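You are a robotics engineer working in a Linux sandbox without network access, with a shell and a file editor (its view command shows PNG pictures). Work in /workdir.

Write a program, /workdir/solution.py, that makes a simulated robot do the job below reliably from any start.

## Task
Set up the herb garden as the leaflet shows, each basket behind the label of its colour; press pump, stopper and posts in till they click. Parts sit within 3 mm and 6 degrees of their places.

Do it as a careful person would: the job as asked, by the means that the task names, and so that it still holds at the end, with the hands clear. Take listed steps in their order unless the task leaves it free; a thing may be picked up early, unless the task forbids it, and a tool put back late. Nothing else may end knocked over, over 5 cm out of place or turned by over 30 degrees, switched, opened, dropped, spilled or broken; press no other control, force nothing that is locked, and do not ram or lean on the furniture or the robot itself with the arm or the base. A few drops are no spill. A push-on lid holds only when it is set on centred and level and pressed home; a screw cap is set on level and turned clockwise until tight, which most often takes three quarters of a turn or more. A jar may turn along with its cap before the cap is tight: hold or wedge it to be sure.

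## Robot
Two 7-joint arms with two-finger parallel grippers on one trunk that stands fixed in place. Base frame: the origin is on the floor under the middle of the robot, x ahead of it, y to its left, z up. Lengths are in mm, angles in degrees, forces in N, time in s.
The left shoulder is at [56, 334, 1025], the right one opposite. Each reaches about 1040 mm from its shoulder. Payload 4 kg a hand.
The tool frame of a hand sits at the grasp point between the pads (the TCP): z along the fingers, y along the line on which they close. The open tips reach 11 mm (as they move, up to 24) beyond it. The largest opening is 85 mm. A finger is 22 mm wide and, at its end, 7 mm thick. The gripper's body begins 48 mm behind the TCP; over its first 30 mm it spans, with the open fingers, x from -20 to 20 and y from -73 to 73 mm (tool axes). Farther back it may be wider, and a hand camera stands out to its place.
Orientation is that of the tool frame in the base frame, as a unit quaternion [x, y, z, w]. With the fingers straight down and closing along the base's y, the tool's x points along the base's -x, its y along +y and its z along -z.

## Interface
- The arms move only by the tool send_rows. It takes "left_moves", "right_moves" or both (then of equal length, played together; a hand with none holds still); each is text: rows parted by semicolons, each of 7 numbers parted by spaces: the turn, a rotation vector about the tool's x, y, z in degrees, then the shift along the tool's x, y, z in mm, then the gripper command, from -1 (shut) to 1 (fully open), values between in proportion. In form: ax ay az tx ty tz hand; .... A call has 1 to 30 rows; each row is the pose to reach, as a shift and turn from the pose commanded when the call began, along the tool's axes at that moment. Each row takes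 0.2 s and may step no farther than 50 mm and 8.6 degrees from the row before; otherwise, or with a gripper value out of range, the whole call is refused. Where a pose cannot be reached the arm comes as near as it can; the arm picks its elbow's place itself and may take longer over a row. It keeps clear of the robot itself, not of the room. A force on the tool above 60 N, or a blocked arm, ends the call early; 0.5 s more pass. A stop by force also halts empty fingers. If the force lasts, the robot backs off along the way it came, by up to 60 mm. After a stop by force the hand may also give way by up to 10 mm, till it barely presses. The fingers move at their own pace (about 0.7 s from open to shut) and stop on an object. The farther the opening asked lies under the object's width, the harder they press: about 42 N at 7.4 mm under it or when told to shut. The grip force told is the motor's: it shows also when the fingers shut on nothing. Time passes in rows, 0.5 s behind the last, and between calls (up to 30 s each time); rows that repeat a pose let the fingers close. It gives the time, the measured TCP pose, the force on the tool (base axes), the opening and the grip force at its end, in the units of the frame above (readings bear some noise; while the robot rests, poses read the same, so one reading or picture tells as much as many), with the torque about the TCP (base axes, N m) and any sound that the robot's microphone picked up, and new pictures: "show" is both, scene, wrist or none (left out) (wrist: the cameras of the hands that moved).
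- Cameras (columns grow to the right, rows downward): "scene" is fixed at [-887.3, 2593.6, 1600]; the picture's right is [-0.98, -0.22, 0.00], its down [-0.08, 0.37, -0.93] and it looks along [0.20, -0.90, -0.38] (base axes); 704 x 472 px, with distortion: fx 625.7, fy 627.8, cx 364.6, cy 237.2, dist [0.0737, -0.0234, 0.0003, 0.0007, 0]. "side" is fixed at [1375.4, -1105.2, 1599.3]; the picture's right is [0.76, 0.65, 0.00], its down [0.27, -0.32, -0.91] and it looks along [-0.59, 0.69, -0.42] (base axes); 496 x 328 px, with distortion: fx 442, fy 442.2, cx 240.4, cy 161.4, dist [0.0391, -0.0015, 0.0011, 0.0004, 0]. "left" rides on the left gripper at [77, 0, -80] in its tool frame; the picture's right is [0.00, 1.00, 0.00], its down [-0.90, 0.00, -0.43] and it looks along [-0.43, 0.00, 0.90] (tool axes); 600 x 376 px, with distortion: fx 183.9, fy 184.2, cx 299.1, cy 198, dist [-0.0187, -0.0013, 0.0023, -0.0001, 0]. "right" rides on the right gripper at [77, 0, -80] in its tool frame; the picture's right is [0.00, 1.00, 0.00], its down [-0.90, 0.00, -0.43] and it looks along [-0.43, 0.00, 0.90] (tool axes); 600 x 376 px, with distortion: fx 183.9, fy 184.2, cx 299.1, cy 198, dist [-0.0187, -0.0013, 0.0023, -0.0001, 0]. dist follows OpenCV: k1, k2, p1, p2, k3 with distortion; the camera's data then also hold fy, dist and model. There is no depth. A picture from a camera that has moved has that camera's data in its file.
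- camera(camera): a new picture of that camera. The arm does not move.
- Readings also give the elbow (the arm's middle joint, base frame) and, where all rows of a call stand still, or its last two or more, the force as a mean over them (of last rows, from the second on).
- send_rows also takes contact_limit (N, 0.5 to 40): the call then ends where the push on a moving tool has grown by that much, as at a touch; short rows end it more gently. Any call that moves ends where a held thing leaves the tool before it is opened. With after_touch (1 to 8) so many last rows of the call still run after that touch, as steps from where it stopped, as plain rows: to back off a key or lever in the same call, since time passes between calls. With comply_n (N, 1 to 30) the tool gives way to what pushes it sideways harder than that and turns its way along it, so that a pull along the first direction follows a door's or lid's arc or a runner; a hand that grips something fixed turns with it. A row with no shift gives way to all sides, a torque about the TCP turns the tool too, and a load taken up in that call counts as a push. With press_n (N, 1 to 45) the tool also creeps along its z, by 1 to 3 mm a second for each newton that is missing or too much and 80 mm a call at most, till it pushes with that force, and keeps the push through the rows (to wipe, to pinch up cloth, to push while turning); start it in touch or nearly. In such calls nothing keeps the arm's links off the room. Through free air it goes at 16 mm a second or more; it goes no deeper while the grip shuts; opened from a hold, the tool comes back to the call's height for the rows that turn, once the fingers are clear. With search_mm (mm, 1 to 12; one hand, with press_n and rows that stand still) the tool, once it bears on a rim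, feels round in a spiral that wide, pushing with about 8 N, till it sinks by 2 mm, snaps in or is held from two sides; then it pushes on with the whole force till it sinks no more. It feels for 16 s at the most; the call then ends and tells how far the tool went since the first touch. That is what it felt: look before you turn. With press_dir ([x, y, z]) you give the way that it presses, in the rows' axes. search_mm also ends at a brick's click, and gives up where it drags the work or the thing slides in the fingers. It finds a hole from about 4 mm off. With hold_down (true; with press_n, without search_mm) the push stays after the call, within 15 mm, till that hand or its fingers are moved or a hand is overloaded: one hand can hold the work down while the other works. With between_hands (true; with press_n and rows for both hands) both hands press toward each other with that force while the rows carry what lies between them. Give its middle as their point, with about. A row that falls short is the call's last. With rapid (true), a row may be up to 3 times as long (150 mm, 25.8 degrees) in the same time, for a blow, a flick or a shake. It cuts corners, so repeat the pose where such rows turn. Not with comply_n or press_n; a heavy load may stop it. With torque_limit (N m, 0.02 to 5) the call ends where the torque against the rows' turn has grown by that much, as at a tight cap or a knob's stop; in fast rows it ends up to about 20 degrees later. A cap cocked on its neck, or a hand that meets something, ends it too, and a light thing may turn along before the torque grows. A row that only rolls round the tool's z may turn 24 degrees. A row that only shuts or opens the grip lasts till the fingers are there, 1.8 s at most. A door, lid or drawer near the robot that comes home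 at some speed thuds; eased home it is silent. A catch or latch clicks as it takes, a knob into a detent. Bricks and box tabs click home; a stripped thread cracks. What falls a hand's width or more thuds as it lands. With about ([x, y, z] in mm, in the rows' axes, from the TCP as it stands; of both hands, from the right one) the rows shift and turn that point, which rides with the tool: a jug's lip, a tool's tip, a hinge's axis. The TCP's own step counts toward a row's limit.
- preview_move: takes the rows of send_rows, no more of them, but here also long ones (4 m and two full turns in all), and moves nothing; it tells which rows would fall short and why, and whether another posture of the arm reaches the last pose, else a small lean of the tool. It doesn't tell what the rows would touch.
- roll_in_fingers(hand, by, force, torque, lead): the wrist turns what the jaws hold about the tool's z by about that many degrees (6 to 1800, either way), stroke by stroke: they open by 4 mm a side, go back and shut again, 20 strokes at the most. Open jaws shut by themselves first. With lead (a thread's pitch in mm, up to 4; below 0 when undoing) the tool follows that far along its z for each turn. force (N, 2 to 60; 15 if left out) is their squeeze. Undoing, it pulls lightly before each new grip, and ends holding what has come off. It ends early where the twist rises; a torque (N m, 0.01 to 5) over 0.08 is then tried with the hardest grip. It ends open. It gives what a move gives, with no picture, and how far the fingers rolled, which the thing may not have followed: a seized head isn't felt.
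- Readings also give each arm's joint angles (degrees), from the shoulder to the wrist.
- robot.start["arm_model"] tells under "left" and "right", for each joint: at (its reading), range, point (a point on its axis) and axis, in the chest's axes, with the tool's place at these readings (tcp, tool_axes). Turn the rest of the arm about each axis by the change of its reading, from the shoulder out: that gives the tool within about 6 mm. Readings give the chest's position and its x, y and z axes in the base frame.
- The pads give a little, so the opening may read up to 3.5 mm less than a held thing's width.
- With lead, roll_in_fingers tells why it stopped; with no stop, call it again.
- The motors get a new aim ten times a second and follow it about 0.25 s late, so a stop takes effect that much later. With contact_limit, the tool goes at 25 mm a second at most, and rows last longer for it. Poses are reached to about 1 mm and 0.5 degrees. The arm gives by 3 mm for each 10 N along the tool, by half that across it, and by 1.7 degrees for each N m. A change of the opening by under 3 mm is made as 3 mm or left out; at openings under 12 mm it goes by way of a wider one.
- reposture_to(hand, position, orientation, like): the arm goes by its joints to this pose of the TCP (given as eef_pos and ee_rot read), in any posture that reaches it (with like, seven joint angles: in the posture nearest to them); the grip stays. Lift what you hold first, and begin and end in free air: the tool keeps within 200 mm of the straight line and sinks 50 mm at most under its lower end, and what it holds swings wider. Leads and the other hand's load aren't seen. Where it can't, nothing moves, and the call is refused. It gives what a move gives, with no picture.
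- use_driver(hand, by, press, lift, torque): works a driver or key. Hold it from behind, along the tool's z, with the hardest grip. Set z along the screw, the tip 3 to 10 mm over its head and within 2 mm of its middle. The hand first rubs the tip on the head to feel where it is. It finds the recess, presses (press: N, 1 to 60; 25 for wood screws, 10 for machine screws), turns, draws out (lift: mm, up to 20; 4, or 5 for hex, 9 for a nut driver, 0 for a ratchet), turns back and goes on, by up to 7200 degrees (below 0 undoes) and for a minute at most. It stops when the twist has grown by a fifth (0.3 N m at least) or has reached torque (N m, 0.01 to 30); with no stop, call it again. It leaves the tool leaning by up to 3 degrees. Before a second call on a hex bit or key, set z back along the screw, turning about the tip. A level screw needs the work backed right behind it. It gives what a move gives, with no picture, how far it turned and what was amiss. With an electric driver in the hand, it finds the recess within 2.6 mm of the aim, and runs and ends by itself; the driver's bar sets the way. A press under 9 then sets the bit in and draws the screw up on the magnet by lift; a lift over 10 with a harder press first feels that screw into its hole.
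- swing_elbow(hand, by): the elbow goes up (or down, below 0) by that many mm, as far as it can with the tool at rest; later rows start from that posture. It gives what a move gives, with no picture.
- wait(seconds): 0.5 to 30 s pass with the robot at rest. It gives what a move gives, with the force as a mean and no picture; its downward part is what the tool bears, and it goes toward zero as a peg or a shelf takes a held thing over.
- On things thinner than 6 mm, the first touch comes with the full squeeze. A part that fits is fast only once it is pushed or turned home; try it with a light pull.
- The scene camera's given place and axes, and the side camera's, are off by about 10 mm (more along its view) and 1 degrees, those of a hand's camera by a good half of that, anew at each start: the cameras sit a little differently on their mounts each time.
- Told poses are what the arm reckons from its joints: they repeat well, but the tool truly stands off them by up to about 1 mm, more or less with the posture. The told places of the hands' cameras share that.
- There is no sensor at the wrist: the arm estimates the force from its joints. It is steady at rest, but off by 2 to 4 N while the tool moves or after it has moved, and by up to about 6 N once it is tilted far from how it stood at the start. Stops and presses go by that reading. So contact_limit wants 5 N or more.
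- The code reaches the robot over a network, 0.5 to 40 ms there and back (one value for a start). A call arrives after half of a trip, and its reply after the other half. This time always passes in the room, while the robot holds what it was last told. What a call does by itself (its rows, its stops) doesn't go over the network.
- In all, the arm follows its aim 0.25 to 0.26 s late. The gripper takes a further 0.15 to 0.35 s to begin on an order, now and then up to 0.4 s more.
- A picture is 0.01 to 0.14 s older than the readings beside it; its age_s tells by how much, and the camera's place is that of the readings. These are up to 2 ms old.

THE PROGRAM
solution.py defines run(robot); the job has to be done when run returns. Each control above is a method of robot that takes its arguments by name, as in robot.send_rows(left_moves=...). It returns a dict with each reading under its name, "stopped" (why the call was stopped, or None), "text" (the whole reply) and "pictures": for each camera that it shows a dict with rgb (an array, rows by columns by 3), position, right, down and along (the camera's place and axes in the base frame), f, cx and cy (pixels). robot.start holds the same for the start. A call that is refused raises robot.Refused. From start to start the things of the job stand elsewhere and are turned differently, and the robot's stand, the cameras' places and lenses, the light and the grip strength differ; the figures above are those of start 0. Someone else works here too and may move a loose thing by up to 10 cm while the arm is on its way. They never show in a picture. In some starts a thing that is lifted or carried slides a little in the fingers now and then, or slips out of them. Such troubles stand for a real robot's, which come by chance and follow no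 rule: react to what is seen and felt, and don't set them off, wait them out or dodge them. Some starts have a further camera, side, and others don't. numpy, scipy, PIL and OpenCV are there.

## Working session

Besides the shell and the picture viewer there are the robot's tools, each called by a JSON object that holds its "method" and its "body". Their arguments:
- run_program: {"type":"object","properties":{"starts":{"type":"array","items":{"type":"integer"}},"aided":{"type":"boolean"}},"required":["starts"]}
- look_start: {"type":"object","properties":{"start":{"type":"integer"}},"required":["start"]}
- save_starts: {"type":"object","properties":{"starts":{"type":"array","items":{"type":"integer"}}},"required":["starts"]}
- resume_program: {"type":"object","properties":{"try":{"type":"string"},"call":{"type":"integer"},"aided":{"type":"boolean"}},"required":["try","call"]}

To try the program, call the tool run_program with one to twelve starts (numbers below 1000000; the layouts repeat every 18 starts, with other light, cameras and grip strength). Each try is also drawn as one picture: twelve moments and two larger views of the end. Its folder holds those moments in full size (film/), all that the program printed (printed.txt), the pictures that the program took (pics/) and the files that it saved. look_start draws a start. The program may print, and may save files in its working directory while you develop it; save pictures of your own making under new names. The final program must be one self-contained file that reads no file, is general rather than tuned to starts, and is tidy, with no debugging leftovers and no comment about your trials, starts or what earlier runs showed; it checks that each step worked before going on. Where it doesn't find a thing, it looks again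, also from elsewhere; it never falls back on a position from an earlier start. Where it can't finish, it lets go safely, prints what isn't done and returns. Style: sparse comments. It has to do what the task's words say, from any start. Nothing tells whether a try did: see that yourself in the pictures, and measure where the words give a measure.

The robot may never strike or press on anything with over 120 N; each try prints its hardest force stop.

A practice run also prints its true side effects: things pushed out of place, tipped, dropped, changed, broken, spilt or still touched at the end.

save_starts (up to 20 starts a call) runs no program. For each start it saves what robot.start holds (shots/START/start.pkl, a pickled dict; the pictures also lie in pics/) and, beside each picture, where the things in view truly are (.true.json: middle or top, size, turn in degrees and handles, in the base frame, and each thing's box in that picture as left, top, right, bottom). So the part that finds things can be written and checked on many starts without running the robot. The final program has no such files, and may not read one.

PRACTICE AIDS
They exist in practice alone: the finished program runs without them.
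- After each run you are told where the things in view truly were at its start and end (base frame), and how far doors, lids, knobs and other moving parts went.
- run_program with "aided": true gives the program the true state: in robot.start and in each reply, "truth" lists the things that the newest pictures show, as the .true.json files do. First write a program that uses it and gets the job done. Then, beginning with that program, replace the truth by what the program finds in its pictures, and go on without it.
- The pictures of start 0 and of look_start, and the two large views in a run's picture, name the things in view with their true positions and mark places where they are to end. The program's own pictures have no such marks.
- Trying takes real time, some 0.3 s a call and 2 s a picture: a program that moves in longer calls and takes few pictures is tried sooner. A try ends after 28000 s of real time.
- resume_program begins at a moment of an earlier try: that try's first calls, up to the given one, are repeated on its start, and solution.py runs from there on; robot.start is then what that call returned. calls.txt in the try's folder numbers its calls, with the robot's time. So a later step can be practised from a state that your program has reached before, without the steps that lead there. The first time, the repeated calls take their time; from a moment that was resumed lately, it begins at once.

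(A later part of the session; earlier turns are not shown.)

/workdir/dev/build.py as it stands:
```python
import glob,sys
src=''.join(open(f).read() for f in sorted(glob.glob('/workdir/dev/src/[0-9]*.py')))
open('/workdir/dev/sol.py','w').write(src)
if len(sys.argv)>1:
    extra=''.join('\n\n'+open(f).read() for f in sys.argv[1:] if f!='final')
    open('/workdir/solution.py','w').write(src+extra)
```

```bash
cd /workdir && cat dev/src/30_hand.py dev/src/40_view.py dev/src/50_fit.py dev/dv.py
```

```text
# ---------------------------------------------------------------- the hand

FULL_OPENING = 85.0
CAMERA_MOUNT = pose((77, 0, -80), Rotation.from_euler("xyz", (-25.5, 0, 90), degrees=True).as_matrix())


def tip_reach(opening):
    """How far the finger tips stand beyond the TCP."""
    return np.sqrt(57.5 ** 2 - (opening / 2 - 5.7) ** 2) - 33.5


def finger_links(opening):
    """The links of both fingers as (frame in the tool's, box)."""
    g, tip = opening / 2, tip_reach(opening)
    lean = np.radians(-7 + 46 * (1 - opening / FULL_OPENING))
    knuckle = (30.6 + 31.7 * np.cos(lean), -83.8 + 31.7 * np.sin(lean))
    heel = (g + 26.5, tip - 48.5)
    bars = [((g + 3.75, tip - 37), (g + 3.75, tip), 11, 3.75),
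            ((g + 10, tip - 45), (g + 8.5, tip - 5), 6.6, 3),
            ((g + 7.5, tip - 44.3), heel, 8, 6.5),
            (heel, knuckle, 11.5, 6.5),
            ((g + 7.5, tip - 41), (13.2, -78), 17, 6),
            ((10, -48.5), (10, -90), 12, 11)]
    links = []
    for side in (1, -1):
        for a, b, half_x, half_y in bars:
            a, b = vec(0, side * a[0], a[1]), vec(0, side * b[0], b[1])
            along = unit(b - a)
            links.append((pose(a, np.column_stack([X, np.cross(along, X), along])),
                          Box(half_x, half_y, 0, norm(b - a))))
    return links


# ---------------------------------------------------------------- pictures

BOARD_RGB = vec(220, 200, 158)


def above(value, limit, soft):
    return np.clip(0.5 + (value - limit) / (2 * soft), 0, 1)


# By log lightness, log red / green and log blue / green, in a picture balanced on the board.
COLOUR_RULES = {
    "green": lambda l, r, b: above(-r, 0.15, 0.12) * above(-b, 0.3, 0.15),
    "purple": lambda l, r, b: above(r, 0.18, 0.1) * above(b, 0.2, 0.15),
    "blue": lambda l, r, b: above(-r, 0.16, 0.1) * above(b, 0.12, 0.1),
    "yellow": lambda l, r, b: above(-b, 0.7, 0.15) * above(r, -0.05, 0.1),
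    "gold": lambda l, r, b: above(-b, 0.62, 0.15) * above(r, 0.1, 0.1),
    "brown": lambda l, r, b: above(-l, -4.6, 0.2) * above(r, 0.22, 0.08) * above(r + b, -0.13, 0.08) * above(-b, 0.05, 0.1),
    "black": lambda l, r, b: above(-l, -4.75, 0.25) * above(-np.abs(r), -0.24 - 0.15 * (l < 3.6), 0.08) * above(b, -0.45, 0.15),
    "grey": lambda l, r, b: above(-l, -5.1, 0.15) * above(-np.abs(r), -0.15, 0.07) * above(-np.abs(b), -0.2, 0.08),
    "white": lambda l, r, b: above(l, 4.85, 0.2) * above(b + 0.3 * np.maximum(5.3 - l, 0), -0.12, 0.06) * above(-np.abs(r), -0.2, 0.08),
    "clear": lambda l, r, b: above(l, 4.85, 0.2) * above(-np.abs(b - 0.03), -0.2, 0.06) * above(-np.abs(r + 0.08), -0.12, 0.04),
}


def sample(image, pixels):
    """Bilinear values of an image at pixels of any shape (..., 2)."""
    count = pixels.size // 2
    flat = np.zeros((count // 512 + 1, 512, 2), np.float32)
    flat.reshape(-1, 2)[:count] = pixels.reshape(-1, 2)
    values = cv2.remap(image, flat, None, cv2.INTER_LINEAR, borderMode=cv2.BORDER_REPLICATE)
    return values.reshape(-1, *image.shape[2:])[:count].reshape(pixels.shape[:-1] + image.shape[2:])


class View:
    """One picture of a hand's camera."""

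    def __init__(self, picture, hand, opening):
        self.hand, self.opening = hand, opening
        self.rgb = np.asarray(picture["rgb"])[..., :3]
        self.focal = vec(picture["f"], picture.get("fy", picture["f"]))
        self.middle = vec(picture["cx"], picture["cy"])
        self.lens = np.resize(np.asarray(picture.get("dist", [0]), float), 5)
        axes = np.column_stack([picture["right"], picture["down"], picture["along"]])
        self.camera = pose(picture["position"], Rotation.from_matrix(axes).as_matrix())
        self.tool = self.camera @ inverse(CAMERA_MOUNT)
        self.smooth = cv2.GaussianBlur(self.rgb.astype(np.float32), (0, 0), 0.6)
        self.links = finger_links(opening)
        self.gain = np.ones(3)
        self.maps = {}

    def mount(self, error):
        """Sets the camera off its nominal mount by a shift and a turn along the tool's axes."""
        self.camera = self.tool @ pose(CAMERA_MOUNT[:3, 3] + error[:3], turn(error[3:6]) @ CAMERA_MOUNT[:3, :3])

    @property
    def eye(self):
        return self.camera[:3, 3]

    def project(self, P):
        q = to_local(self.camera, P)
        depth = np.maximum(q[..., 2], 1e-3)
        a, b = np.clip(q[..., 0] / depth, -2.6, 2.6), np.clip(q[..., 1] / depth, -2, 2)
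        k1, k2, p1, p2, _ = self.lens
        r = a * a + b * b
        k = 1 + k1 * r + k2 * r * r
        flat = np.stack([a * k + 2 * p1 * a * b + p2 * (r + 2 * a * a),
                         b * k + p1 * (r + 2 * b * b) + 2 * p2 * a * b], -1)
        return flat * self.focal + self.middle

    def directions(self, pixels):
        """Rays through pixels, in the camera's axes."""
        K = vec([self.focal[0], 0, self.middle[0]], [0, self.focal[1], self.middle[1]], Z)
        flat = cv2.undistortPoints(np.asarray(pixels, float).reshape(-1, 1, 2), K, self.lens)[:, 0]
        return np.column_stack([flat, np.ones(len(flat))])

    def framed(self, pixels, border=2):
        return ((pixels >= border) & (pixels <= vec(*self.rgb.shape[1::-1]) - 1 - border)).all(-1)

    def behind_fingers(self, P, grow=1.0):
        eye = to_local(self.tool, self.eye)
        way = to_local(self.tool, P) - eye
        hidden = np.zeros(P.shape[:-1], bool)
        for frame, box in self.links:
            t0, t1 = box.span(to_local(frame, eye), way @ frame[:3, :3], grow)
            hidden |= (t0 < t1) & (t0 < 1) & (t1 > 0)
        return hidden

    def sees(self, P, others=()):
        seen = self.framed(self.project(P))
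        if seen.any():
            Q = P[seen]
            hidden = self.behind_fingers(Q)
            way = unit(Q - self.eye)
            for part in others:
                near = norm(np.cross(way, part.centre - self.eye)) < part.shape.radius + 3
                if near.any():
                    hidden[near] |= part.hides(self.eye, Q[near])
            seen[seen] = ~hidden
        return seen

    def unhidden(self, parts):
        """The mask of the pixels that show neither the fingers nor these parts."""
        mask = np.ones(self.rgb.shape[:2], np.float32)
        solids = [(self.tool @ frame, box) for frame, box in self.links]
        for T, solid in solids + [(p.T, s) for p in parts for s in p.shape.solids]:
            corners = to_world(T, solid.hull())
            points = (corners[:, None] + np.linspace(0, 1, 5)[:, None, None, None] * (corners - corners[:, None]))
            points = points.reshape(-1, 3)
            points = points[to_local(self.camera, points)[:, 2] > 5]
            if len(points) > 2:
                outline = cv2.convexHull(np.round(self.project(points)).astype(np.int32))
                cv2.fillConvexPoly(mask, outline, 0)
        mask[[0, -1]] = mask[:, [0, -1]] = 0
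        return cv2.erode(mask, np.ones((3, 3)))

    def balance(self, board_points, others, fallback):
        """Scales the colours so that the bare board has its usual one."""
        rgb = sample(self.smooth, self.project(board_points[self.sees(board_points, others)]))
        _, red, blue = self.features(rgb)
        rgb = rgb[(np.abs(red - 0.12) < 0.2) & (np.abs(blue + 0.3) < 0.24)]
        self.gain, self.maps = fallback, {}
        if len(rgb) >= 12:
            self.gain = BOARD_RGB / np.median(rgb[rgb.sum(1) >= np.percentile(rgb.sum(1), 25)], axis=0)

    @staticmethod
    def features(rgb):
        q = np.log(rgb + 10)
        return q.mean(-1), q[..., 0] - q[..., 1], q[..., 2] - q[..., 1]

    def likeness(self, colour):
        """For each pixel, from 0 to 1, how well it matches the colour."""
        if colour not in self.maps:
            rule = COLOUR_RULES.get(colour, lambda l, r, b: np.ones_like(l))
            self.maps[colour] = rule(*self.features(self.smooth * self.gain)).astype(np.float32)
        return self.maps[colour]


# ---------------------------------------------------------------- fitting a part to pictures

def own_edges(shape, eye, step):
    """The edges seen from eye: points, tangents, the outside's side (+1, -1 or 0) and the solid."""
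    lines = [s.edges(eye, step) for s in shape.solids + shape.holes + shape.marks]
    P, tangent = np.vstack([p for p, _ in lines]), np.vstack([t for _, t in lines])
    way = P - eye
    seen = (shape.hits(eye, way, -0.3)[0] > 1) & (np.abs(angle(way, tangent) - 90) < 78)
    P, tangent, way = P[seen], tangent[seen], way[seen]
    across = unit(np.cross(way, tangent))
    (t_left, left), (t_right, right) = (shape.hits(eye, way + 0.5 * side * across) for side in (1, -1))
    side = np.isinf(t_left).astype(int) - np.isinf(t_right)
    seen = np.isfinite(np.minimum(t_left, t_right))
    return P[seen], tangent[seen], side[seen], np.where(t_left < t_right, left, right)[seen]


class Edges:
    """A part's expected edges in some pictures, and the steps of colour found across them."""

    def __init__(self, part, views, others, reach):
        offsets = np.arange(-reach - 2, reach + 2.1, 0.5)
        rows = [self.in_view(part, view, others, offsets) for view in views]
        self.slope, self.offset, self.strength, self.outer, self.view = (
            np.concatenate(column) for column in zip(*[(*row, np.full(len(row[0]), i)) for i, row in enumerate(rows)]))

    @staticmethod
    def in_view(part, view, others, offsets):
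        shape, T = part.shape, part.T
        step = max(2.2 * norm(part.centre - view.eye) / view.focal[0], shape.radius / 30)
        P, tangent, side, solid = own_edges(shape, to_local(T, view.eye), step)
        P, tangent = to_world(T, P), tangent @ T[:3, :3].T
        keep = view.sees(P, others) & ((side != 0) | (part.kind != "dome"))
        P, tangent, side, solid = P[keep], tangent[keep], side[keep], solid[keep]
        pixel = view.project(P)
        jacobian = np.stack([view.project(P + 0.1 * axis) - pixel for axis in (X, Y, Z)], -1) / 0.1
        along = unit(np.einsum("nij,nj->ni", jacobian, tangent))
        normal = along[:, ::-1] * [-1, 1] * np.where(side == 0, 1, side)[:, None]
        line = pixel[:, None] + offsets[:, None] * normal[:, None]
        rgb = sum(sample(view.smooth, line + k * along[:, None]) for k in (-0.8, 0, 0.8)) / 3
        change = norm(rgb[:, 4:-2] - rgb[:, 2:-4])
        before, peak, after = change[:, :-2], change[:, 1:-1], change[:, 2:]
        is_peak = (peak > before) & (peak >= after)
        offset = offsets[4:-4] + 0.25 * (before - after) / np.minimum(before - 2 * peak + after, -1e-6) * is_peak
        match = np.zeros(line.shape[:2])
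        for i, colour in enumerate(part.colours):
            match[solid == i] = sample(view.likeness(colour), line[solid == i])
        inner, outer = match[:, :-8], match[:, 8:]
        gate = np.where(side[:, None] == 0, np.maximum(inner, outer), inner)
        faint = 2 + 0.04 * rgb[:, 4:-4].mean(-1)
        strength = is_peak * peak ** 2 / (peak ** 2 + faint ** 2) * (0.15 + 0.85 * gate)
        strength *= np.sqrt(peak / np.maximum(peak.max(1, keepdims=True, initial=0), 1e-6))
        push = np.einsum("ni,nij->nj", normal, jacobian)
        slope = np.hstack([push, np.radians(np.cross(P - part.centre, push))])
        return slope, offset, strength, side != 0

    def agreement(self, move=np.zeros(6), width=0.7):
        miss = self.offset - (self.slope @ move)[:, None]
        return self.strength * np.exp(-0.5 * (miss / width) ** 2), miss


def moved(part, move):
    """The part's pose after a shift and a turn about its middle."""
    R = turn(move[3:])
    return pose(part.centre + move[:3] + R @ (part.T[:3, 3] - part.centre), R @ part.T[:3, :3])


def freedom(shift=(0, 0, 0), tilt=(0, 0, 0), R=np.eye(3)):
    """Columns: the shifts and turns along R's axes by which a pose is in doubt."""
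    return np.kron(np.eye(2), R) * np.r_[shift, tilt]


def refine(part, views, others, doubt, widths=(2.5, 1.3, 0.7)):
    """The part, moved so that its edges lie on those in the pictures, and how well they do."""
    total = np.zeros(doubt.shape[1])
    for width in widths:
        edges = Edges(part, views, others, int(2 * width + 2))
        slope, step = edges.slope @ doubt, np.zeros(len(total))
        for _ in range(6):
            weight, miss = edges.agreement(doubt @ step, width)
            weight /= (weight.sum(1, keepdims=True) + 0.15) * 3 * width ** 2
            stiffness = (slope.T * weight.sum(1)) @ slope + np.eye(len(step))
            step += np.linalg.solve(stiffness, slope.T @ (weight * miss).sum(1) - total - step)
        total += step
        part = part.at(moved(part, doubt @ step))
    best = edges.agreement(doubt @ step)[0].max(1, initial=0)
    part.count = len(best)
    part.score = np.average(np.r_[best, 0], weights=np.r_[np.where(edges.outer, 1, 0.4), 2])
    part.spread = np.sqrt(np.diag(doubt @ np.linalg.inv(stiffness) @ doubt.T))
    return part
import sys,os,pickle,glob,time;sys.path.insert(0,'/workdir/dev')
os.system('python /workdir/dev/build.py')
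from sol import *
import sol
from PIL import Image
np.set_printoptions(suppress=True,linewidth=170,precision=2)
_L,_X,_k=pickle.load(open('/workdir/tmp/fing3.pkl','rb'));CAL=dict(zip(_k,_X))
def mkview(c,s,hand=None,w=None):
    v=View(c,hand or c['hand'],w or c['width']);v.truth=c.get('truth');v.tag=c.get('tag')
    if (s,v.hand) in CAL: v.mount(CAL[s,v.hand])
    return v
def views(run,s): return [mkview(c,s) for c in pickle.load(open(f'/workdir/runs/{run:03d}_start{s}/views.pkl','rb'))]
KIND={'garden tank':'tank','water pump':'pump','grow deck':'deck','filler stopper':'stopper','basil basket':'basket','thyme basket':'basket','dill basket':'basket','peat plug':'plug','clear dome':'dome','lamp post':'post','light bar':'bar','garden board':'board'}
COL={'basil basket':'green','thyme basket':'purple','dill basket':'yellow'}
def tpose(t):
    k=KIND[t['name']];R=turn(Z*(t['yaw']+90));c=vec(*t['centre'])
    if k=='board': return pose((c[0],c[1],720),R)
    if k=='pump' and 80<t['tilt']<100: R=R@turn(-90*Y)
    T=pose(c-R@SHAPES[k].centre,R)
    if t['tilt']==0: T[2,3]=t['foot_top_z'][0]
    return T
def stack(ims,out=None,ax=0):
    o=1-ax;w=max(i.shape[o] for i in ims);pad=lambda i:[(0,3),(0,w-i.shape[1]),(0,0)] if ax==0 else [(0,w-i.shape[0]),(0,3),(0,0)]
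    im=np.concatenate([np.pad(i,pad(i)) for i in ims],ax)
    if out: Image.fromarray(im).save(out)
    return im
def grid(ims,cols,out='/workdir/tmp/a.png'): return stack([stack(ims[i:i+cols],None,1) for i in range(0,len(ims),cols)],out)
def crop(v,uv,half,size,dots=(),gam=.7,text=''):
    S=size/(2*half);g=(np.arange(size)+.5)/S-half
    mx,my=np.meshgrid((uv[0]+g).astype(np.float32),(uv[1]+g).astype(np.float32))
    im=cv2.remap(v.rgb,mx,my,cv2.INTER_CUBIC);im=np.ascontiguousarray((255*(im/255)**gam).astype(np.uint8))
    for pts,col in dots:
        for p in pts:
            q=((p-uv+half)*S-.5)
            if abs(q).max()<5000: cv2.circle(im,(int(q[0]*16),int(q[1]*16)),16,col,-1,cv2.LINE_AA,4)
    if text: cv2.putText(im,text,(2,12),0,.42,(255,0,0))
    return im
def overlay(v,kind,T,size=300,text='',step=None):
    sh=SHAPES[kind];P,t,o=own_edges(sh,to_local(T,v.eye),step or max(2.5,sh.radius/15));P=to_world(T,P);k=~v.behind_fingers(P)
    uv=v.project(P);h=v.project(to_world(T,sh.hull));c=(h.min(0)+h.max(0))/2
    return crop(v,c,min(np.ptp(h,axis=0).max()*.6+3,300),size,[(uv[k&(o!=0)],(255,0,0)),(uv[k&(o==0)],(0,255,255))],text=text)
def overlay(v,kind,T,size=300,text='',step=None,others=()):
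    sh=SHAPES[kind];P,t,o,_=own_edges(sh,to_local(T,v.eye),step or max(2.5,sh.radius/15));P=to_world(T,P);k=v.sees(P,others)
    uv=v.project(P);h=v.project(to_world(T,sh.hull));c=(h.min(0)+h.max(0))/2
    return crop(v,c,min(np.ptp(h,axis=0).max()*.6+3,300),size,[(uv[k&(o!=0)],(255,0,0)),(uv[k&(o==0)],(0,255,255))],text=text)
def scene(V):
    tr={}
    for v in V:
        for t in v.truth or []: tr[(t['name'],tuple(t['centre']))]=t
    out=[]
    for t in tr.values():
        if t['name'] in KIND:
            p=Part(KIND[t['name']],COL.get(t['name']),tpose(t));p.truth=t;out.append(p)
    return out
def balance(V,S):
    B=[p for p in S if p.kind=='board'][0];g=np.stack(np.meshgrid(np.arange(-130,131,13.),np.arange(-420,421,20.),[12.]),-1).reshape(-1,3)
    last={}
    for v in V: v.balance(to_world(B.T,g),[p for p in S if p is not B],last.get(v.hand,np.ones(3)));last[v.hand]=v.gain
SURV=[(9,s) for s in(0,1,3,4,7,8,11,13,15,17)]
```

```bash
cd /workdir && cat dev/base2.py dev/ba.py dev/fing3.py dev/t_fit.py
```

```text
import numpy as np, pickle, time
from scipy.spatial.transform import Rotation as Rot
np.set_printoptions(suppress=True,linewidth=170)
FLIP=np.diag([1.,-1,-1])
def Rz(a): return Rot.from_euler('z',a,degrees=True).as_matrix()
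def Ry(a): return Rot.from_euler('y',a,degrees=True).as_matrix()
def Rx(a): return Rot.from_euler('x',a,degrees=True).as_matrix()
def ori(yaw,tilt): return Rz(yaw)@Ry(-tilt)@FLIP
def tip(w): return 10.5+np.sqrt(57.5**2-(w/2-5.7)**2)-44
A=lambda *v: np.array(v,float)
class Bot:
    def __init__(s,robot):
        s.r=robot; s.last=robot.start; s.views=[]
        s.g={h:(-1 if s.last[h+'_grip_force']>5 else s.last[h+'_gripper_width']/42.6-1) for h in('left','right')}
        s.g={h:min(v,1) for h,v in s.g.items()}
    def pose(s,h):
        return np.array(s.last[h+'_eef_pos'],float),Rot.from_quat(s.last[h+'_ee_rot']).as_matrix()
    def send(s,h,rows,**kw):
        s.last=s.r.send_rows(**{h+'_moves':';'.join(' '.join('%.3f'%v for v in r) for r in rows)},**kw)
        return s.last
    def move(s,h,p,R=None,w=None,step=40,say=None,**kw):
        if w is not None: s.g[h]=min(w/42.5-1,1)
        if R is None: R=s.pose(h)[1]
        for _ in range(4):
            p0,R0=s.pose(h)
            d=R0.T@(np.array(p,float)-p0); rv=np.degrees(Rot.from_matrix(R0.T@R).as_rotvec())
            n=int(max(np.linalg.norm(d)/step,np.linalg.norm(rv)/7,1)+0.999)
            rows=[[*(rv*min(k,n)/n),*(d*min(k,n)/n),s.g[h]] for k in range(1,n+3)]
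            s.send(h,rows[:30],**kw)
            if len(rows)<=30 or s.last['stopped']: break
        if say or s.last['stopped']: s.tell(h,say,p,R)
    def by(s,h,d,**kw): s.move(h,s.pose(h)[0]+d,**kw)
    def grip(s,h,w):
        s.g[h]=min(w/42.5-1,1); s.send(h,[[0]*6+[s.g[h]]]); s.tell(h,'grip %g'%w)
    def tell(s,h,say,p=None,R=None):
        p1,R1=s.pose(h);L=s.last
        e='' if p is None else 'err %s %.1f'%(np.round(p1-p,1),np.degrees(Rot.from_matrix(R1.T@R).magnitude()))
        extra=[l for l in L['text'].split('\n') if not l.startswith(('left_','right_','time_s','chest','left joints','right joints'))]
        print(h[0],say,p1,e,'q',np.round(L[h+'_joint angles']).astype(int),'F',L[h+'_wrist_force'],'w',L[h+'_gripper_width'],L[h+'_grip_force'],' | '.join(extra)[:260])
    def press(s,h,n,rows=8,**kw):
        d=s.pose(h)[1].T@[0,0,-1]
        s.send(h,[[0]*6+[s.g[h]]]*rows,press_n=n,press_dir=[float(v) for v in d],**kw); s.tell(h,'press %g'%n)
    def flip(s):
        rows={}
        for h in('left','right'):
            q7=s.last[h+'_joint angles'][6]; m=s.r.start['arm_model'][h]
            sg=np.sign(np.dot(m['axis'][6],np.array(m['tool_axes'])[2]))
            a=-np.sign(q7)*sg*180
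            rows[h+'_moves']=';'.join('0 0 %.2f 0 0 0 1'%(a*min(k,9)/9) for k in range(1,11))
        s.last=s.r.send_rows(**rows)
    def pic(s,h,tag='',names=()):
        r=s.r.camera(camera=h)
        c=dict(r['pictures'][h]); c.update(pose=s.pose(h),truth=r.get('truth'),hand=h,tag=tag,width=s.last[h+'_gripper_width'],q=s.last[h+'_joint angles'],poses={k:s.pose(k) for k in('left','right')})
        s.views.append(c); s.save()
        for t in r.get('truth') or []:
            if any(n in t['name'] for n in names): print('   truth',tag,t['name'],t['centre'],t['yaw'],t['tilt'],t['foot_top_z'])
        return c
    def save(s): pickle.dump(s.views,open('views.pkl','wb'))
    def look(s,h,target,yaw,tilt,dist,tag='',names=()):
        R=ori(yaw,tilt);al=R@A(-.43,0,.9)
        s.move(h,np.array(target)-al*dist-R@[77,0,-80],R); return s.pic(h,tag,names)
    def pick(s,h,t,R,w,wo,wg=0,up=90,names=()):
        p=np.array(t)-R[:,2]*tip(w)
        s.move(h,p+[0,0,up],R,w=wo); s.pic(h,'pre',names)
        s.move(h,p+[0,0,8],R,step=25); s.move(h,p,R,say='at'); s.grip(h,wg)
        s.pic(h,'held',names); return p
import sys;sys.path.insert(0,'dev')
from cu import *
from scipy.spatial.transform import Rotation as Rot
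from scipy.optimize import least_squares
import itertools
MOUNT=Rot.from_euler('xyz',[-25.5,0,90],degrees=True).as_matrix(); CAM=np.array([77.,0,-80])
def tool(c):
    R,C=RC(c);R=Rot.from_matrix(R).as_matrix();Rt=R@MOUNT.T;return C-Rt@CAM,Rt
def cam(c,x):
    p,R=tool(c);return p+R@(CAM+x[:3]),R@Rot.from_rotvec(np.radians(x[3:6])).as_matrix()@MOUNT
def feats(c):
    g=cv2.cvtColor(c['rgb'],cv2.COLOR_RGB2GRAY)
    m=np.full(g.shape,255,np.uint8);m[225:]=0
    k,d=cv2.SIFT_create(contrastThreshold=0.015,enable_precise_upscale=True).detectAndCompute(g,m)
    d=np.sqrt(d/d.sum(1,keepdims=True))
    uv=np.array([q.pt for q in k]);K,D=KD(c)
    n=cv2.undistortPoints(uv.reshape(-1,1,2),K,D).reshape(-1,2);n=np.c_[n,np.ones(len(n))]
    return n,d,np.array([q.size for q in k])
def calib(vs,verbose=False):
    F=[feats(c) for c in vs];pairs=[]
    for i,j in itertools.combinations(range(len(vs)),2):
        S=F[i][1]@F[j][1].T;o=np.argsort(-S,1);a=np.arange(len(S))
        d1=np.sqrt(np.maximum(2-2*S[a,o[:,0]],0));d2=np.sqrt(2-2*S[a,o[:,1]])
        ok=(d1<0.8*d2)&(S.argmax(0)[o[:,0]]==a)&(F[i][2]<12)
        pairs.append((i,j,F[i][0][ok],F[j][0][o[ok,0]]))
    def res(x):
        cs=[cam(c,x) for c in vs];out=[]
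        for i,j,a,b in pairs:
            t=cs[j][0]-cs[i][0];da=a@cs[i][1].T;db=b@cs[j][1].T
            na=np.cross(t,da);nb=np.cross(t,db)
            e=(na*db).sum(1);ga=(nb@cs[i][1])[:,:2];gb=(na@cs[j][1])[:,:2]
            out.append(184*e/np.sqrt((ga**2).sum(1)+(gb**2).sum(1)))
        return np.concatenate(out)
    x=np.zeros(6)
    for s in(3,1,0.3):
        r=least_squares(res,x,loss='cauchy',f_scale=s);x=r.x
    e=res(x);inl=abs(e)<0.8
    cov=np.linalg.inv(r.jac.T@r.jac)*0.3**2
    return x,inl.sum(),np.median(abs(e[inl])),np.sqrt(np.diag(cov))
if __name__=='__main__':
    out={}
    for s in(0,1,3,4,7,8,11,13,15,17):
        V=pickle.load(open(f'runs/009_start{s}/views.pkl','rb'))
        for h in('left','right'):
            x,n,m,sd=calib([c for c in V if c['hand']==h]);out[s,h]=x
            print(s,h,x.round(2),n,round(m,2),sd.round(2))
    pickle.dump(out,open('tmp/ba.pkl','wb'))
    print(np.mean(list(out.values()),0).round(2),np.std(list(out.values()),0).round(2))
import sys;sys.path.insert(0,'dev')
from fing import *
np.set_printoptions(suppress=True,linewidth=170)
Ls,X,keys=pickle.load(open('tmp/fing.pkl','rb'))
# straight Gauss-Newton on lines with cameras fixed, then joint
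def meas2(key,x,P,r):
    uv=proj(x,P);d=np.gradient(uv,axis=0);d/=np.linalg.norm(d,axis=1)[:,None];n=np.c_[d[:,1],-d[:,0]]
    o=np.arange(-r-3,r+3.01,0.25);g=uv[:,None]+n[:,None]*o[None,:,None];offs=[];cs=[]
    for im in IM[key]:
        v=map_coordinates(im,[g[...,1],g[...,0]],order=1,mode='nearest');dv=gaussian_filter1d(v,3,axis=1,order=1)[:,12:-12]*4;oo=o[12:-12]
        k=np.clip(dv.argmax(1),1,len(oo)-2);a=np.arange(len(k));y0,y1,y2=dv[a,k-1],dv[a,k],dv[a,k+1]
        offs.append(oo[k]+0.25*np.clip(0.5*(y0-y2)/(y0-2*y1+y2-1e-9),-1,1));cs.append(y1)
    offs=np.array(offs);cs=np.array(cs);best=np.argsort(-cs,0)[:3]
    off=np.median(np.take_along_axis(offs,best,0),0);c=np.take_along_axis(cs,best,0)[1]
    ok=(c>12)&(uv[:,1]<373)&(uv[:,0]>2)&(uv[:,0]<597)
    return uv+n*off[:,None],n,c*ok,np.take_along_axis(offs,best,0).std(0)
X0=np.array([np.r_[BA[k],0] for k in keys])
Ls=np.array([[[11,-49,11],[11,-43.5,11]],[[8,-42.6,11],[-7,-42.6,11]],[[-11,-42.6,4],[-11,-42.6,-24]]]+list(Ls[3:]),float)
Ls[3:]=CAM+(Ls[3:]-CAM)*1.053
X=X0.copy()
for it in range(6):
    M=[[[meas2(k,X[i],pts(L,m),4 if it<3 else 1.5) for m in(0,1)] for L in Ls] for i,k in enumerate(keys)]
    Q,N,W,S=[np.array([[[m[j] for m in l] for l in k] for k in M]) for j in range(4)];W=W>0
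    L0=Ls.copy();T=L0[:,1]-L0[:,0];T/=np.linalg.norm(T,axis=1)[:,None]
    def res(v,parts=False):
        L=v[:Ls.size].reshape(Ls.shape);Xv=v[Ls.size:].reshape(X.shape)
        P=np.array([[pts(l,m) for m in(0,1)] for l in L])
        e=np.array([((proj(x,P)-Q[i])*N[i]).sum(-1)+x[6] for i,x in enumerate(Xv)])*W
        if parts: return e
        fl=(L[:,0,0]-L[:,1,0]);fl[1]=L[1,0,1]-L[1,1,1]
        return np.r_[e.ravel()/0.3,((Xv-X0)/[.6,.6,.6,.05,.05,.03,.3]).ravel(),((L-L0)*T[:,None]).sum(-1).ravel()*3,fl*30,(L[1:3,:,1]+42.6).ravel()*30,(L[1,0,2]-L[1,1,2])*30]
    v=np.r_[Ls.ravel(),X.ravel()]
    for _ in range(6):
        r0=res(v);J=np.array([(res(v+1e-4*np.eye(len(v))[j])-r0)/1e-4 for j in range(len(v))]).T
        w=np.ones(len(r0));w[:W.size]=1/(1+(r0[:W.size]/(3 if it<2 else 1))**2)
        v=v-np.linalg.solve((J.T*w)@J,(J.T*w)@r0)
    Ls=v[:Ls.size].reshape(Ls.shape);X=v[Ls.size:].reshape(X.shape);e=res(v,True)
    print(it,np.array([np.median(abs(e[:,j][W[:,j]])) for j in range(len(Ls))]).round(2),np.array([np.median(S[:,j][W[:,j]]) for j in range(len(Ls))]).round(2))
print(Ls.reshape(-1,6).round(2))
print((e.sum((0,3))/W.sum((0,3))).round(2).T)
P=np.array([[pts(l,m) for m in(0,1)] for l in Ls]);dd=[]
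for i,k in enumerate(keys):
    f=lambda x:((((proj(x,P)-Q[i])*N[i]).sum(-1)+x[6])*W[i]).ravel()
    r=least_squares(f,X[i],loss='cauchy',f_scale=.3)
    r2=least_squares(lambda y:f(np.r_[y[:3],X0[i,3:6],y[3]]),np.r_[X[i,:3],0],loss='cauchy',f_scale=.3)
    dd.append(np.r_[r.x-X0[i],r2.x[:3]-X0[i,:3]]);print(k,dd[-1].round(2))
print(np.mean(dd,0).round(2),np.std(dd,0).round(2));pickle.dump((Ls,X,keys),open('tmp/fing3.pkl','wb'))
from dv import *
rng=np.random.default_rng(0);res={}
for run,s in SURV:
    V=views(run,s);S=scene(V);balance(V,S)
    for p in S:
        if p.truth['tilt'] not in(0,90) or (p.kind=='plug' and p.truth['tilt']): continue
        q=p.at(moved(p,rng.normal(size=6)*[2,2,2,2,2,2]));t=time.time()
        r=refine(q,V,[o for o in S if o is not p],freedom((5,5,5),(8,8,8)))
        e=np.r_[r.centre-p.centre,angle(r.T[:3,2],p.T[:3,2]),0 if p.kind in ROUND else rotvec_of(r.T[:3,:3]@p.T[:3,:3].T)[2],r.score,time.time()-t]
        res.setdefault(p.kind,[]).append(e)
for k,e in res.items():
    e=np.array(e);print(k.ljust(8),'mean',e.mean(0),'sd',e.std(0)[:6],'max',abs(e).max(0)[:5],'minscore %.2f'%e[:,5].min())
```

```bash
cd /workdir && cat dev/e1.py dev/e2.py dev/e3.py dev/e4.py dev/e5.py dev/e6.py dev/base1.py; cat tmp/truth.py; ls shots/0 shots/0/pics; ls runs
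```

```text
def run(robot):
    b=Bot(robot); b.flip(); h='left'
    b.move('right',[450,-500,1050],ori(0,15))
    b.move(h,[560,253,950],ori(0,10))
    N=['pump']
    R=ori(23+90,0)
    R=ori(23,0)
    p=b.pick(h,[639,253,738],R,40,60,names=N)
    b.by(h,[0,0,60]); b.pic(h,'lift',N)
    b.move(h,[640,250,p[2]+60],ori(100,0)); b.move(h,[640,250,p[2]+60],ori(180,0),say='spun')
    b.move(h,[640,250,p[2]+5],ori(180,0)); b.move(h,[640,250,p[2]-3],ori(180,0),contact_limit=6,say='down')
    b.grip(h,60); b.pic(h,'set',N); b.by(h,[0,0,150]); b.move(h,[600,250,920],ori(90,0)); b.move(h,[560,250,920],ori(0,30)); b.pic(h,'after',N)
    # look at the left hand with the right one
    b.move(h,[600,120,950],ori(0,0),w=30)
    b.look('right',[600,120,1030],90,100,200,'hand'); b.tell('right','')
    b.move(h,[600,120,950],ori(90,0),w=30); b.pic('right','hand2')
    b.move('right',[450,-500,1050],ori(0,15))
def run(robot):
    b=Bot(robot); h='left'; N=['pump','tank']
    b.move(h,[560,250,920],ori(90,0)); b.move(h,[560,250,900],ori(170,-20))
    R=ori(180,-30); C=A(645,250,745)
    p=b.pick(h,C+A(4,0,-2),R,40,56,names=N)
    c=R.T@(C-p)
    b.by(h,[0,0,120]); b.move(h,[600,250,900],ori(90,0)); R=ori(0,60); b.move(h,[620,250,850],R,say='turned'); b.pic(h,'carry',N)
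    p=A(640,250,745)-R@c
    b.move(h,p+[0,0,6],R,say='above'); b.move(h,p-[0,0,4],R,contact_limit=6,say='down'); b.pic(h,'down',N)
    b.grip(h,56); b.by(h,[0,0,80]); b.pic(h,'up',N)
    R=ori(0,30); C=A(640,250,745)
    p=b.pick(h,C+A(4,0,-1),R,40,56,names=N); c=R.T@(C-p)
    b.by(h,[0,0,110]); p=A(777.5,135,751)-R@c
    b.move(h,p+[0,0,90],R,say='over'); b.pic(h,'over',N)
    b.move(h,p+[0,0,10],R,say='near'); b.pic(h,'near',N)
    b.move(h,p+[0,0,-4],R,contact_limit=6,say='touch'); b.pic(h,'touch',N)
    for n in(8,15,25,35,45):
        b.press(h,n); b.pic(h,'press',N)
    b.grip(h,56); b.by(h,[0,0,100],say='off'); b.pic(h,'done',N)
def run(robot):
    b=Bot(robot); h='left'; N=['deck']
    b.tell(h,'start'); b.by(h,[0,0,60],say='up')
    R=ori(0,30); D=A(740,415,732)
    p=b.pick(h,D+A(30+6,0,18.5),R,50,66,names=N); c=R.T@(D-p)
    b.by(h,[0,0,130],say='lift'); b.pic(h,'lift',N)
    b.move(h,A(640,200,960)-R@c,R)
    b.look('right',[640,200,960],70,112,230,'under',N); b.tell('right','')
    b.look('right',[640,96,960],90,115,130,'edge',N); b.tell('right','')
    b.move('right',[450,-300,1000],ori(0,30));b.move('right',[450,-500,1050],ori(0,15))
    p=A(754,135,790)-R@c
    b.move(h,p+[0,0,50],R,say='over'); b.pic(h,'over',N)
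    b.move(h,p+[0,0,12],R,say='near'); b.pic(h,'near',N)
    b.move(h,p+[0,0,-6],R,contact_limit=6,say='touch'); b.pic(h,'touch',N)
    b.press(h,8); b.pic(h,'press',N)
    b.grip(h,66); b.by(h,[0,0,100],say='off'); b.pic(h,'done',N+['tank'])
    N=['stopper']; S=A(656,460,732)
    p=b.pick(h,S+A(6,0,16.5),R,14,34,names=N); c=R.T@(S-p)
    b.by(h,[0,0,150],say='lift'); b.pic(h,'lift',N)
    b.move(h,A(640,100,960)-R@c,R)
    b.look('right',[640,100,968],90,115,125,'edge',N); b.tell('right','')
    b.move('right',[450,-300,1000],ori(0,30));b.move('right',[450,-500,1050],ori(0,15))
    p=A(784,71,795)-R@c
    b.move(h,p+[0,0,50],R,say='over'); b.pic(h,'over',N)
    b.move(h,p+[0,0,12],R,say='near'); b.pic(h,'near',N)
    b.move(h,p+[0,0,-6],R,contact_limit=6,say='touch'); b.pic(h,'touch',N)
    for n in(8,15,25,35,45):
        b.press(h,n); b.pic(h,'press',N)
        if 'heard' in b.last['text']: break
    print({k:v for k,v in b.last.items() if not k.startswith(('left','right','text'))})
    b.grip(h,34); b.by(h,[0,0,100],say='off'); b.by(h,[0,0,0],say='off'); b.pic(h,'done',N)
    b.move(h,[450,550,1050],ori(0,15))
def run(robot):
    b=Bot(robot); h='right'
    print([k for k in b.last])
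    def put(N,p,R,wo,press=0):
        b.move(h,p+[0,0,60],R,say='over'); b.pic(h,'over',N)
        b.move(h,p+[0,0,8],R,say='near',step=20); b.pic(h,'near',N)
        b.move(h,p+[0,0,-3],R,contact_limit=5,say='touch'); b.pic(h,'touch',N)
        for n in press or ():
            b.press(h,n); b.pic(h,'press',N)
            if 'heard' in b.last['text']: print({k:v for k,v in b.last.items() if 'sound' in k or 'heard' in k}); break
        b.grip(h,wo); b.by(h,[0,0,70],say='off'); b.move(h,p+[0,0,130],R); b.pic(h,'done',N)
    for N,S,G,yaw in((['basil'],A(775,-112,732),A(740.5,199,801-34),30),(['thyme'],A(765,-197,732),A(740.5,135,801-34),30),(['dill'],A(765,-53,732),A(740.5,71,801-34),20)):
        R=ori(0,38); b.move(h,[650,-150,960],R)
        p=b.pick(h,S+A(7,0,47),R,36,50,wg=30,names=N); c=R.T@(S-p)
        b.by(h,[0,0,150],say='lift'); R=ori(yaw,38)
        put(N,G-R@c,R,50)
    N=['plug'];S=A(675,-82,732);R=ori(0,38); b.move(h,[650,-100,960],R)
    p=b.pick(h,S+A(7,0,44),R,23,40,wg=21,names=N); c=R.T@(S-p)
    b.by(h,[0,0,150],say='lift'); R=ori(30,38)
    put(N,A(740.5,199,772)-R@c,R,36)
    N=['dome'];S=A(531,56,732);R=ori(30,38); b.move(h,[531,56,960],R)
    p=b.pick(h,S+Rz(30)@A(7,0,10),R,45,62,wg=43,names=N); c=R.T@(S-p)
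    b.by(h,[0,0,150],say='lift')
    put(N,A(740.5,199,805)-R@c,R,56)
def run(robot):
    b=Bot(robot); h='right'
    def put(N,p,R,wo,press=0):
        b.move(h,p+[0,0,60],R,say='over'); b.pic(h,'over',N)
        b.move(h,p+[0,0,22],R,say='near',step=20); b.pic(h,'near',N)
        b.move(h,p+[0,0,-3],R,contact_limit=6,say='touch',step=10); b.pic(h,'touch',N)
        for n in press or ():
            b.press(h,n); b.pic(h,'press',N)
            if 'heard' in b.last: break
        b.grip(h,wo); b.by(h,[0,0,3],say='tiny'); b.by(h,[0,0,70],say='off'); b.move(h,p+[0,0,130],R); b.pic(h,'done',N)
    N=['post']
    for S,G,yaw,tilt in((A(685,-263,732),A(754,254,783),35,50),(A(760,-263,732),A(754,16,783),20,35)):
        R=ori(0,tilt); b.move(h,[600,-200,1000],R)
        p=b.pick(h,S+A(0,0,105)+R[:,2]*12,R,15,36,names=N); c=R.T@(S-p)
        b.by(h,[0,0,150],say='lift'); b.pic(h,'lift',N)
        if yaw==35:
            b.move(h,A(620,60,930)-R@c,R)
            b.look('left',[620,60,945],-90,115,125,'edge',N)
            b.look('left',[620,160,1040],-90,115,125,'edge2',N)
            b.move('left',[450,350,1000],ori(0,30));b.move('left',[450,550,1050],ori(0,15))
        R=ori(yaw,tilt)
        put(N,G-R@c,R,36,(8,15,25,35,45))
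    R=ori(0,38); b.move(h,[600,-190,960],R)
    b.pick(h,A(685,-190,732)+A(7,0,40),R,23,40,names=[]); b.grip(h,40); b.by(h,[0,0,100])
    b.pick(h,A(640,-253,732)+A(7,0,10),R,45,56,names=[]); b.grip(h,56); b.by(h,[0,0,150])
    b.move(h,[450,-550,1050],ori(0,15))
def run(robot):
    b=Bot(robot); h='left'; N=['bar']
    B=A(537,251,732); R=ori(9-90,45)
    b.move(h,[540,300,950],R)
    p=b.pick(h,B+A(0,0,9)+Rz(9-90)@A(9,0,0),R,44,62,names=N); c=R.T@(B-p)
    b.by(h,[0,0,210],say='lift'); b.pic(h,'lift',N)
    R=ori(-90,45); p=A(754.3,135,902)-R@c
    b.move(h,p+[0,0,45],R,say='over'); b.pic(h,'over',N)
    b.move(h,p+[0,0,20],R,say='near'); b.pic(h,'near',N+['post'])
    b.move(h,p+[0,0,-3],R,contact_limit=6,say='touch',step=10); b.pic(h,'touch',N)
    for k in range(3):
        d=R.T@(A(0,0,-1)+np.cos(np.radians(45))*R[:,2])*1.5
        b.send(h,[[0,0,0,*d,-1]]*3); b.tell(h,'push')
    print(b.last['text'])
    b.send(h,[[0,0,0,*(-3*d),-1]]*3); b.tell(h,'back')
    b.grip(h,62); b.by(h,[0,0,3],say='tiny'); b.by(h,[0,0,70],say='off'); b.pic(h,'done',N)
    b.move(h,[450,550,1050],ori(0,15))
    h='right';R=ori(0,38); b.move(h,[700,-100,960],R)
    b.pick(h,A(850,-84,720)+A(7,0,40),ori(15,42),23,40,wg=19,names=[]); b.grip(h,40); b.by(h,[0,0,100])
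import numpy as np, pickle, time
from scipy.spatial.transform import Rotation as Rot
VERB=0
FLIP=np.diag([1.,-1,-1])
def Rz(a): return Rot.from_euler('z',a,degrees=True).as_matrix()
def Ry(a): return Rot.from_euler('y',a,degrees=True).as_matrix()
def Rx(a): return Rot.from_euler('x',a,degrees=True).as_matrix()
def ori(yaw,tilt): return Rz(yaw)@Ry(-tilt)@FLIP
class Bot:
    def __init__(s,robot):
        s.r=robot; s.last=robot.start; s.g={'left':1,'right':1}; s.n=0; s.views=[]
    def pose(s,h):
        return np.array(s.last[h+'_eef_pos'],float),Rot.from_quat(s.last[h+'_ee_rot']).as_matrix()
    def rows(s,h,p,R,step=45):
        p0,R0=s.pose(h)
        d=R0.T@(np.array(p,float)-p0); rv=np.degrees(Rot.from_matrix(R0.T@R).as_rotvec())
        n=int(max(np.linalg.norm(d)/step,np.linalg.norm(rv)/8,1)+0.999)
        ks=[min(k,n) for k in range(1,n+3)]
        return [' '.join('%.3f'%v for v in [*(rv*k/n),*(d*k/n),s.g[h]]) for k in ks]
    def move(s,h,p,R,g=None,step=45,quiet=False,**kw):
        if g is not None: s.g[h]=g
        for _ in range(3):
            rows=s.rows(h,p,R,step)
            s.last=s.r.send_rows(**{h+'_moves':';'.join(rows[:30])},**kw)
            if len(rows)<=30 or s.last['stopped']: break
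        if VERB or s.last["stopped"]: s.tell(h,p,R)
    def tell(s,h,p,R):
        p1,R1=s.pose(h)
        print(h[0],np.round(p,1),'err',np.round(p1-p,1),round(np.degrees(Rot.from_matrix(R1.T@R).magnitude()),1),s.last['stopped'] or '',np.round(s.last[h+'_joint angles']).astype(int),'el',np.round(s.last[h+'_elbow']).astype(int),'F',s.last[h+'_wrist_force'],'w',s.last[h+'_gripper_width'])
    def flip(s):
        rows={}
        for h in('left','right'):
            q7=s.last[h+'_joint angles'][6]; m=s.r.start['arm_model'][h]
            sg=np.sign(np.dot(m['axis'][6],np.array(m['tool_axes'])[2]))
            a=-np.sign(q7)*sg*180
            rows[h+'_moves']=';'.join('0 0 %.2f 0 0 0 1'%(a*min(k,9)/9) for k in range(1,11))
        s.last=s.r.send_rows(**rows)
    def pic(s,h,tag=''):
        r=s.r.camera(camera=h); s.n+=1
        c=dict(r['pictures'][h]); c.update(pose=s.pose(h),truth=r.get('truth'),hand=h,tag=tag,width=s.last[h+'_gripper_width'],q=s.last[h+'_joint angles'])
        s.views.append(c); return c
    def save(s): pickle.dump(s.views,open('views.pkl','wb'))
    def camat(s,h,c,yaw,tilt,tag=''):
        R=ori(yaw,tilt); s.move(h,np.array(c)-R@[77,0,-80],R); return s.pic(h,tag)
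import json,glob,pickle
for s in range(18):
    th={}
    for f in glob.glob(f'shots/{s}/pics/*.true.json'):
        for t in json.load(open(f))['things']:
            th[(t['name'],tuple(t['centre']))]=t
    st=pickle.load(open(f'shots/{s}/start.pkl','rb'))
    print('start',s,st['left_eef_pos'],st['right_eef_pos'],st['chest position'],list(st['pictures']))
    for k in sorted(th):
        t=th[k]; print('   ',t['name'].ljust(16),t['centre'],t['size'],'yaw',t['yaw'],'tilt',t['tilt'],t['foot_top_z'],{a:b for a,b in t.items() if a not in('name','centre','size','yaw','tilt','foot_top_z','box')} or '')
shots/0:
pics
start.pkl

shots/0/pics:
000_left.json
000_left.png
000_left.true.json
000_right.json
000_right.png
000_right.true.json
000_scene.json
000_scene.png
000_scene.true.json
000_side.json
000_side.png
000_side.true.json
002_start0
003_start0
004_start0
004_start12
005_start12
009_start0
009_start1
009_start11
009_start13
009_start15
009_start17
009_start3
009_start4
009_start7
009_start8
010_start0
011_start0
012_start0
013_start0
014_start0
015_start0
```

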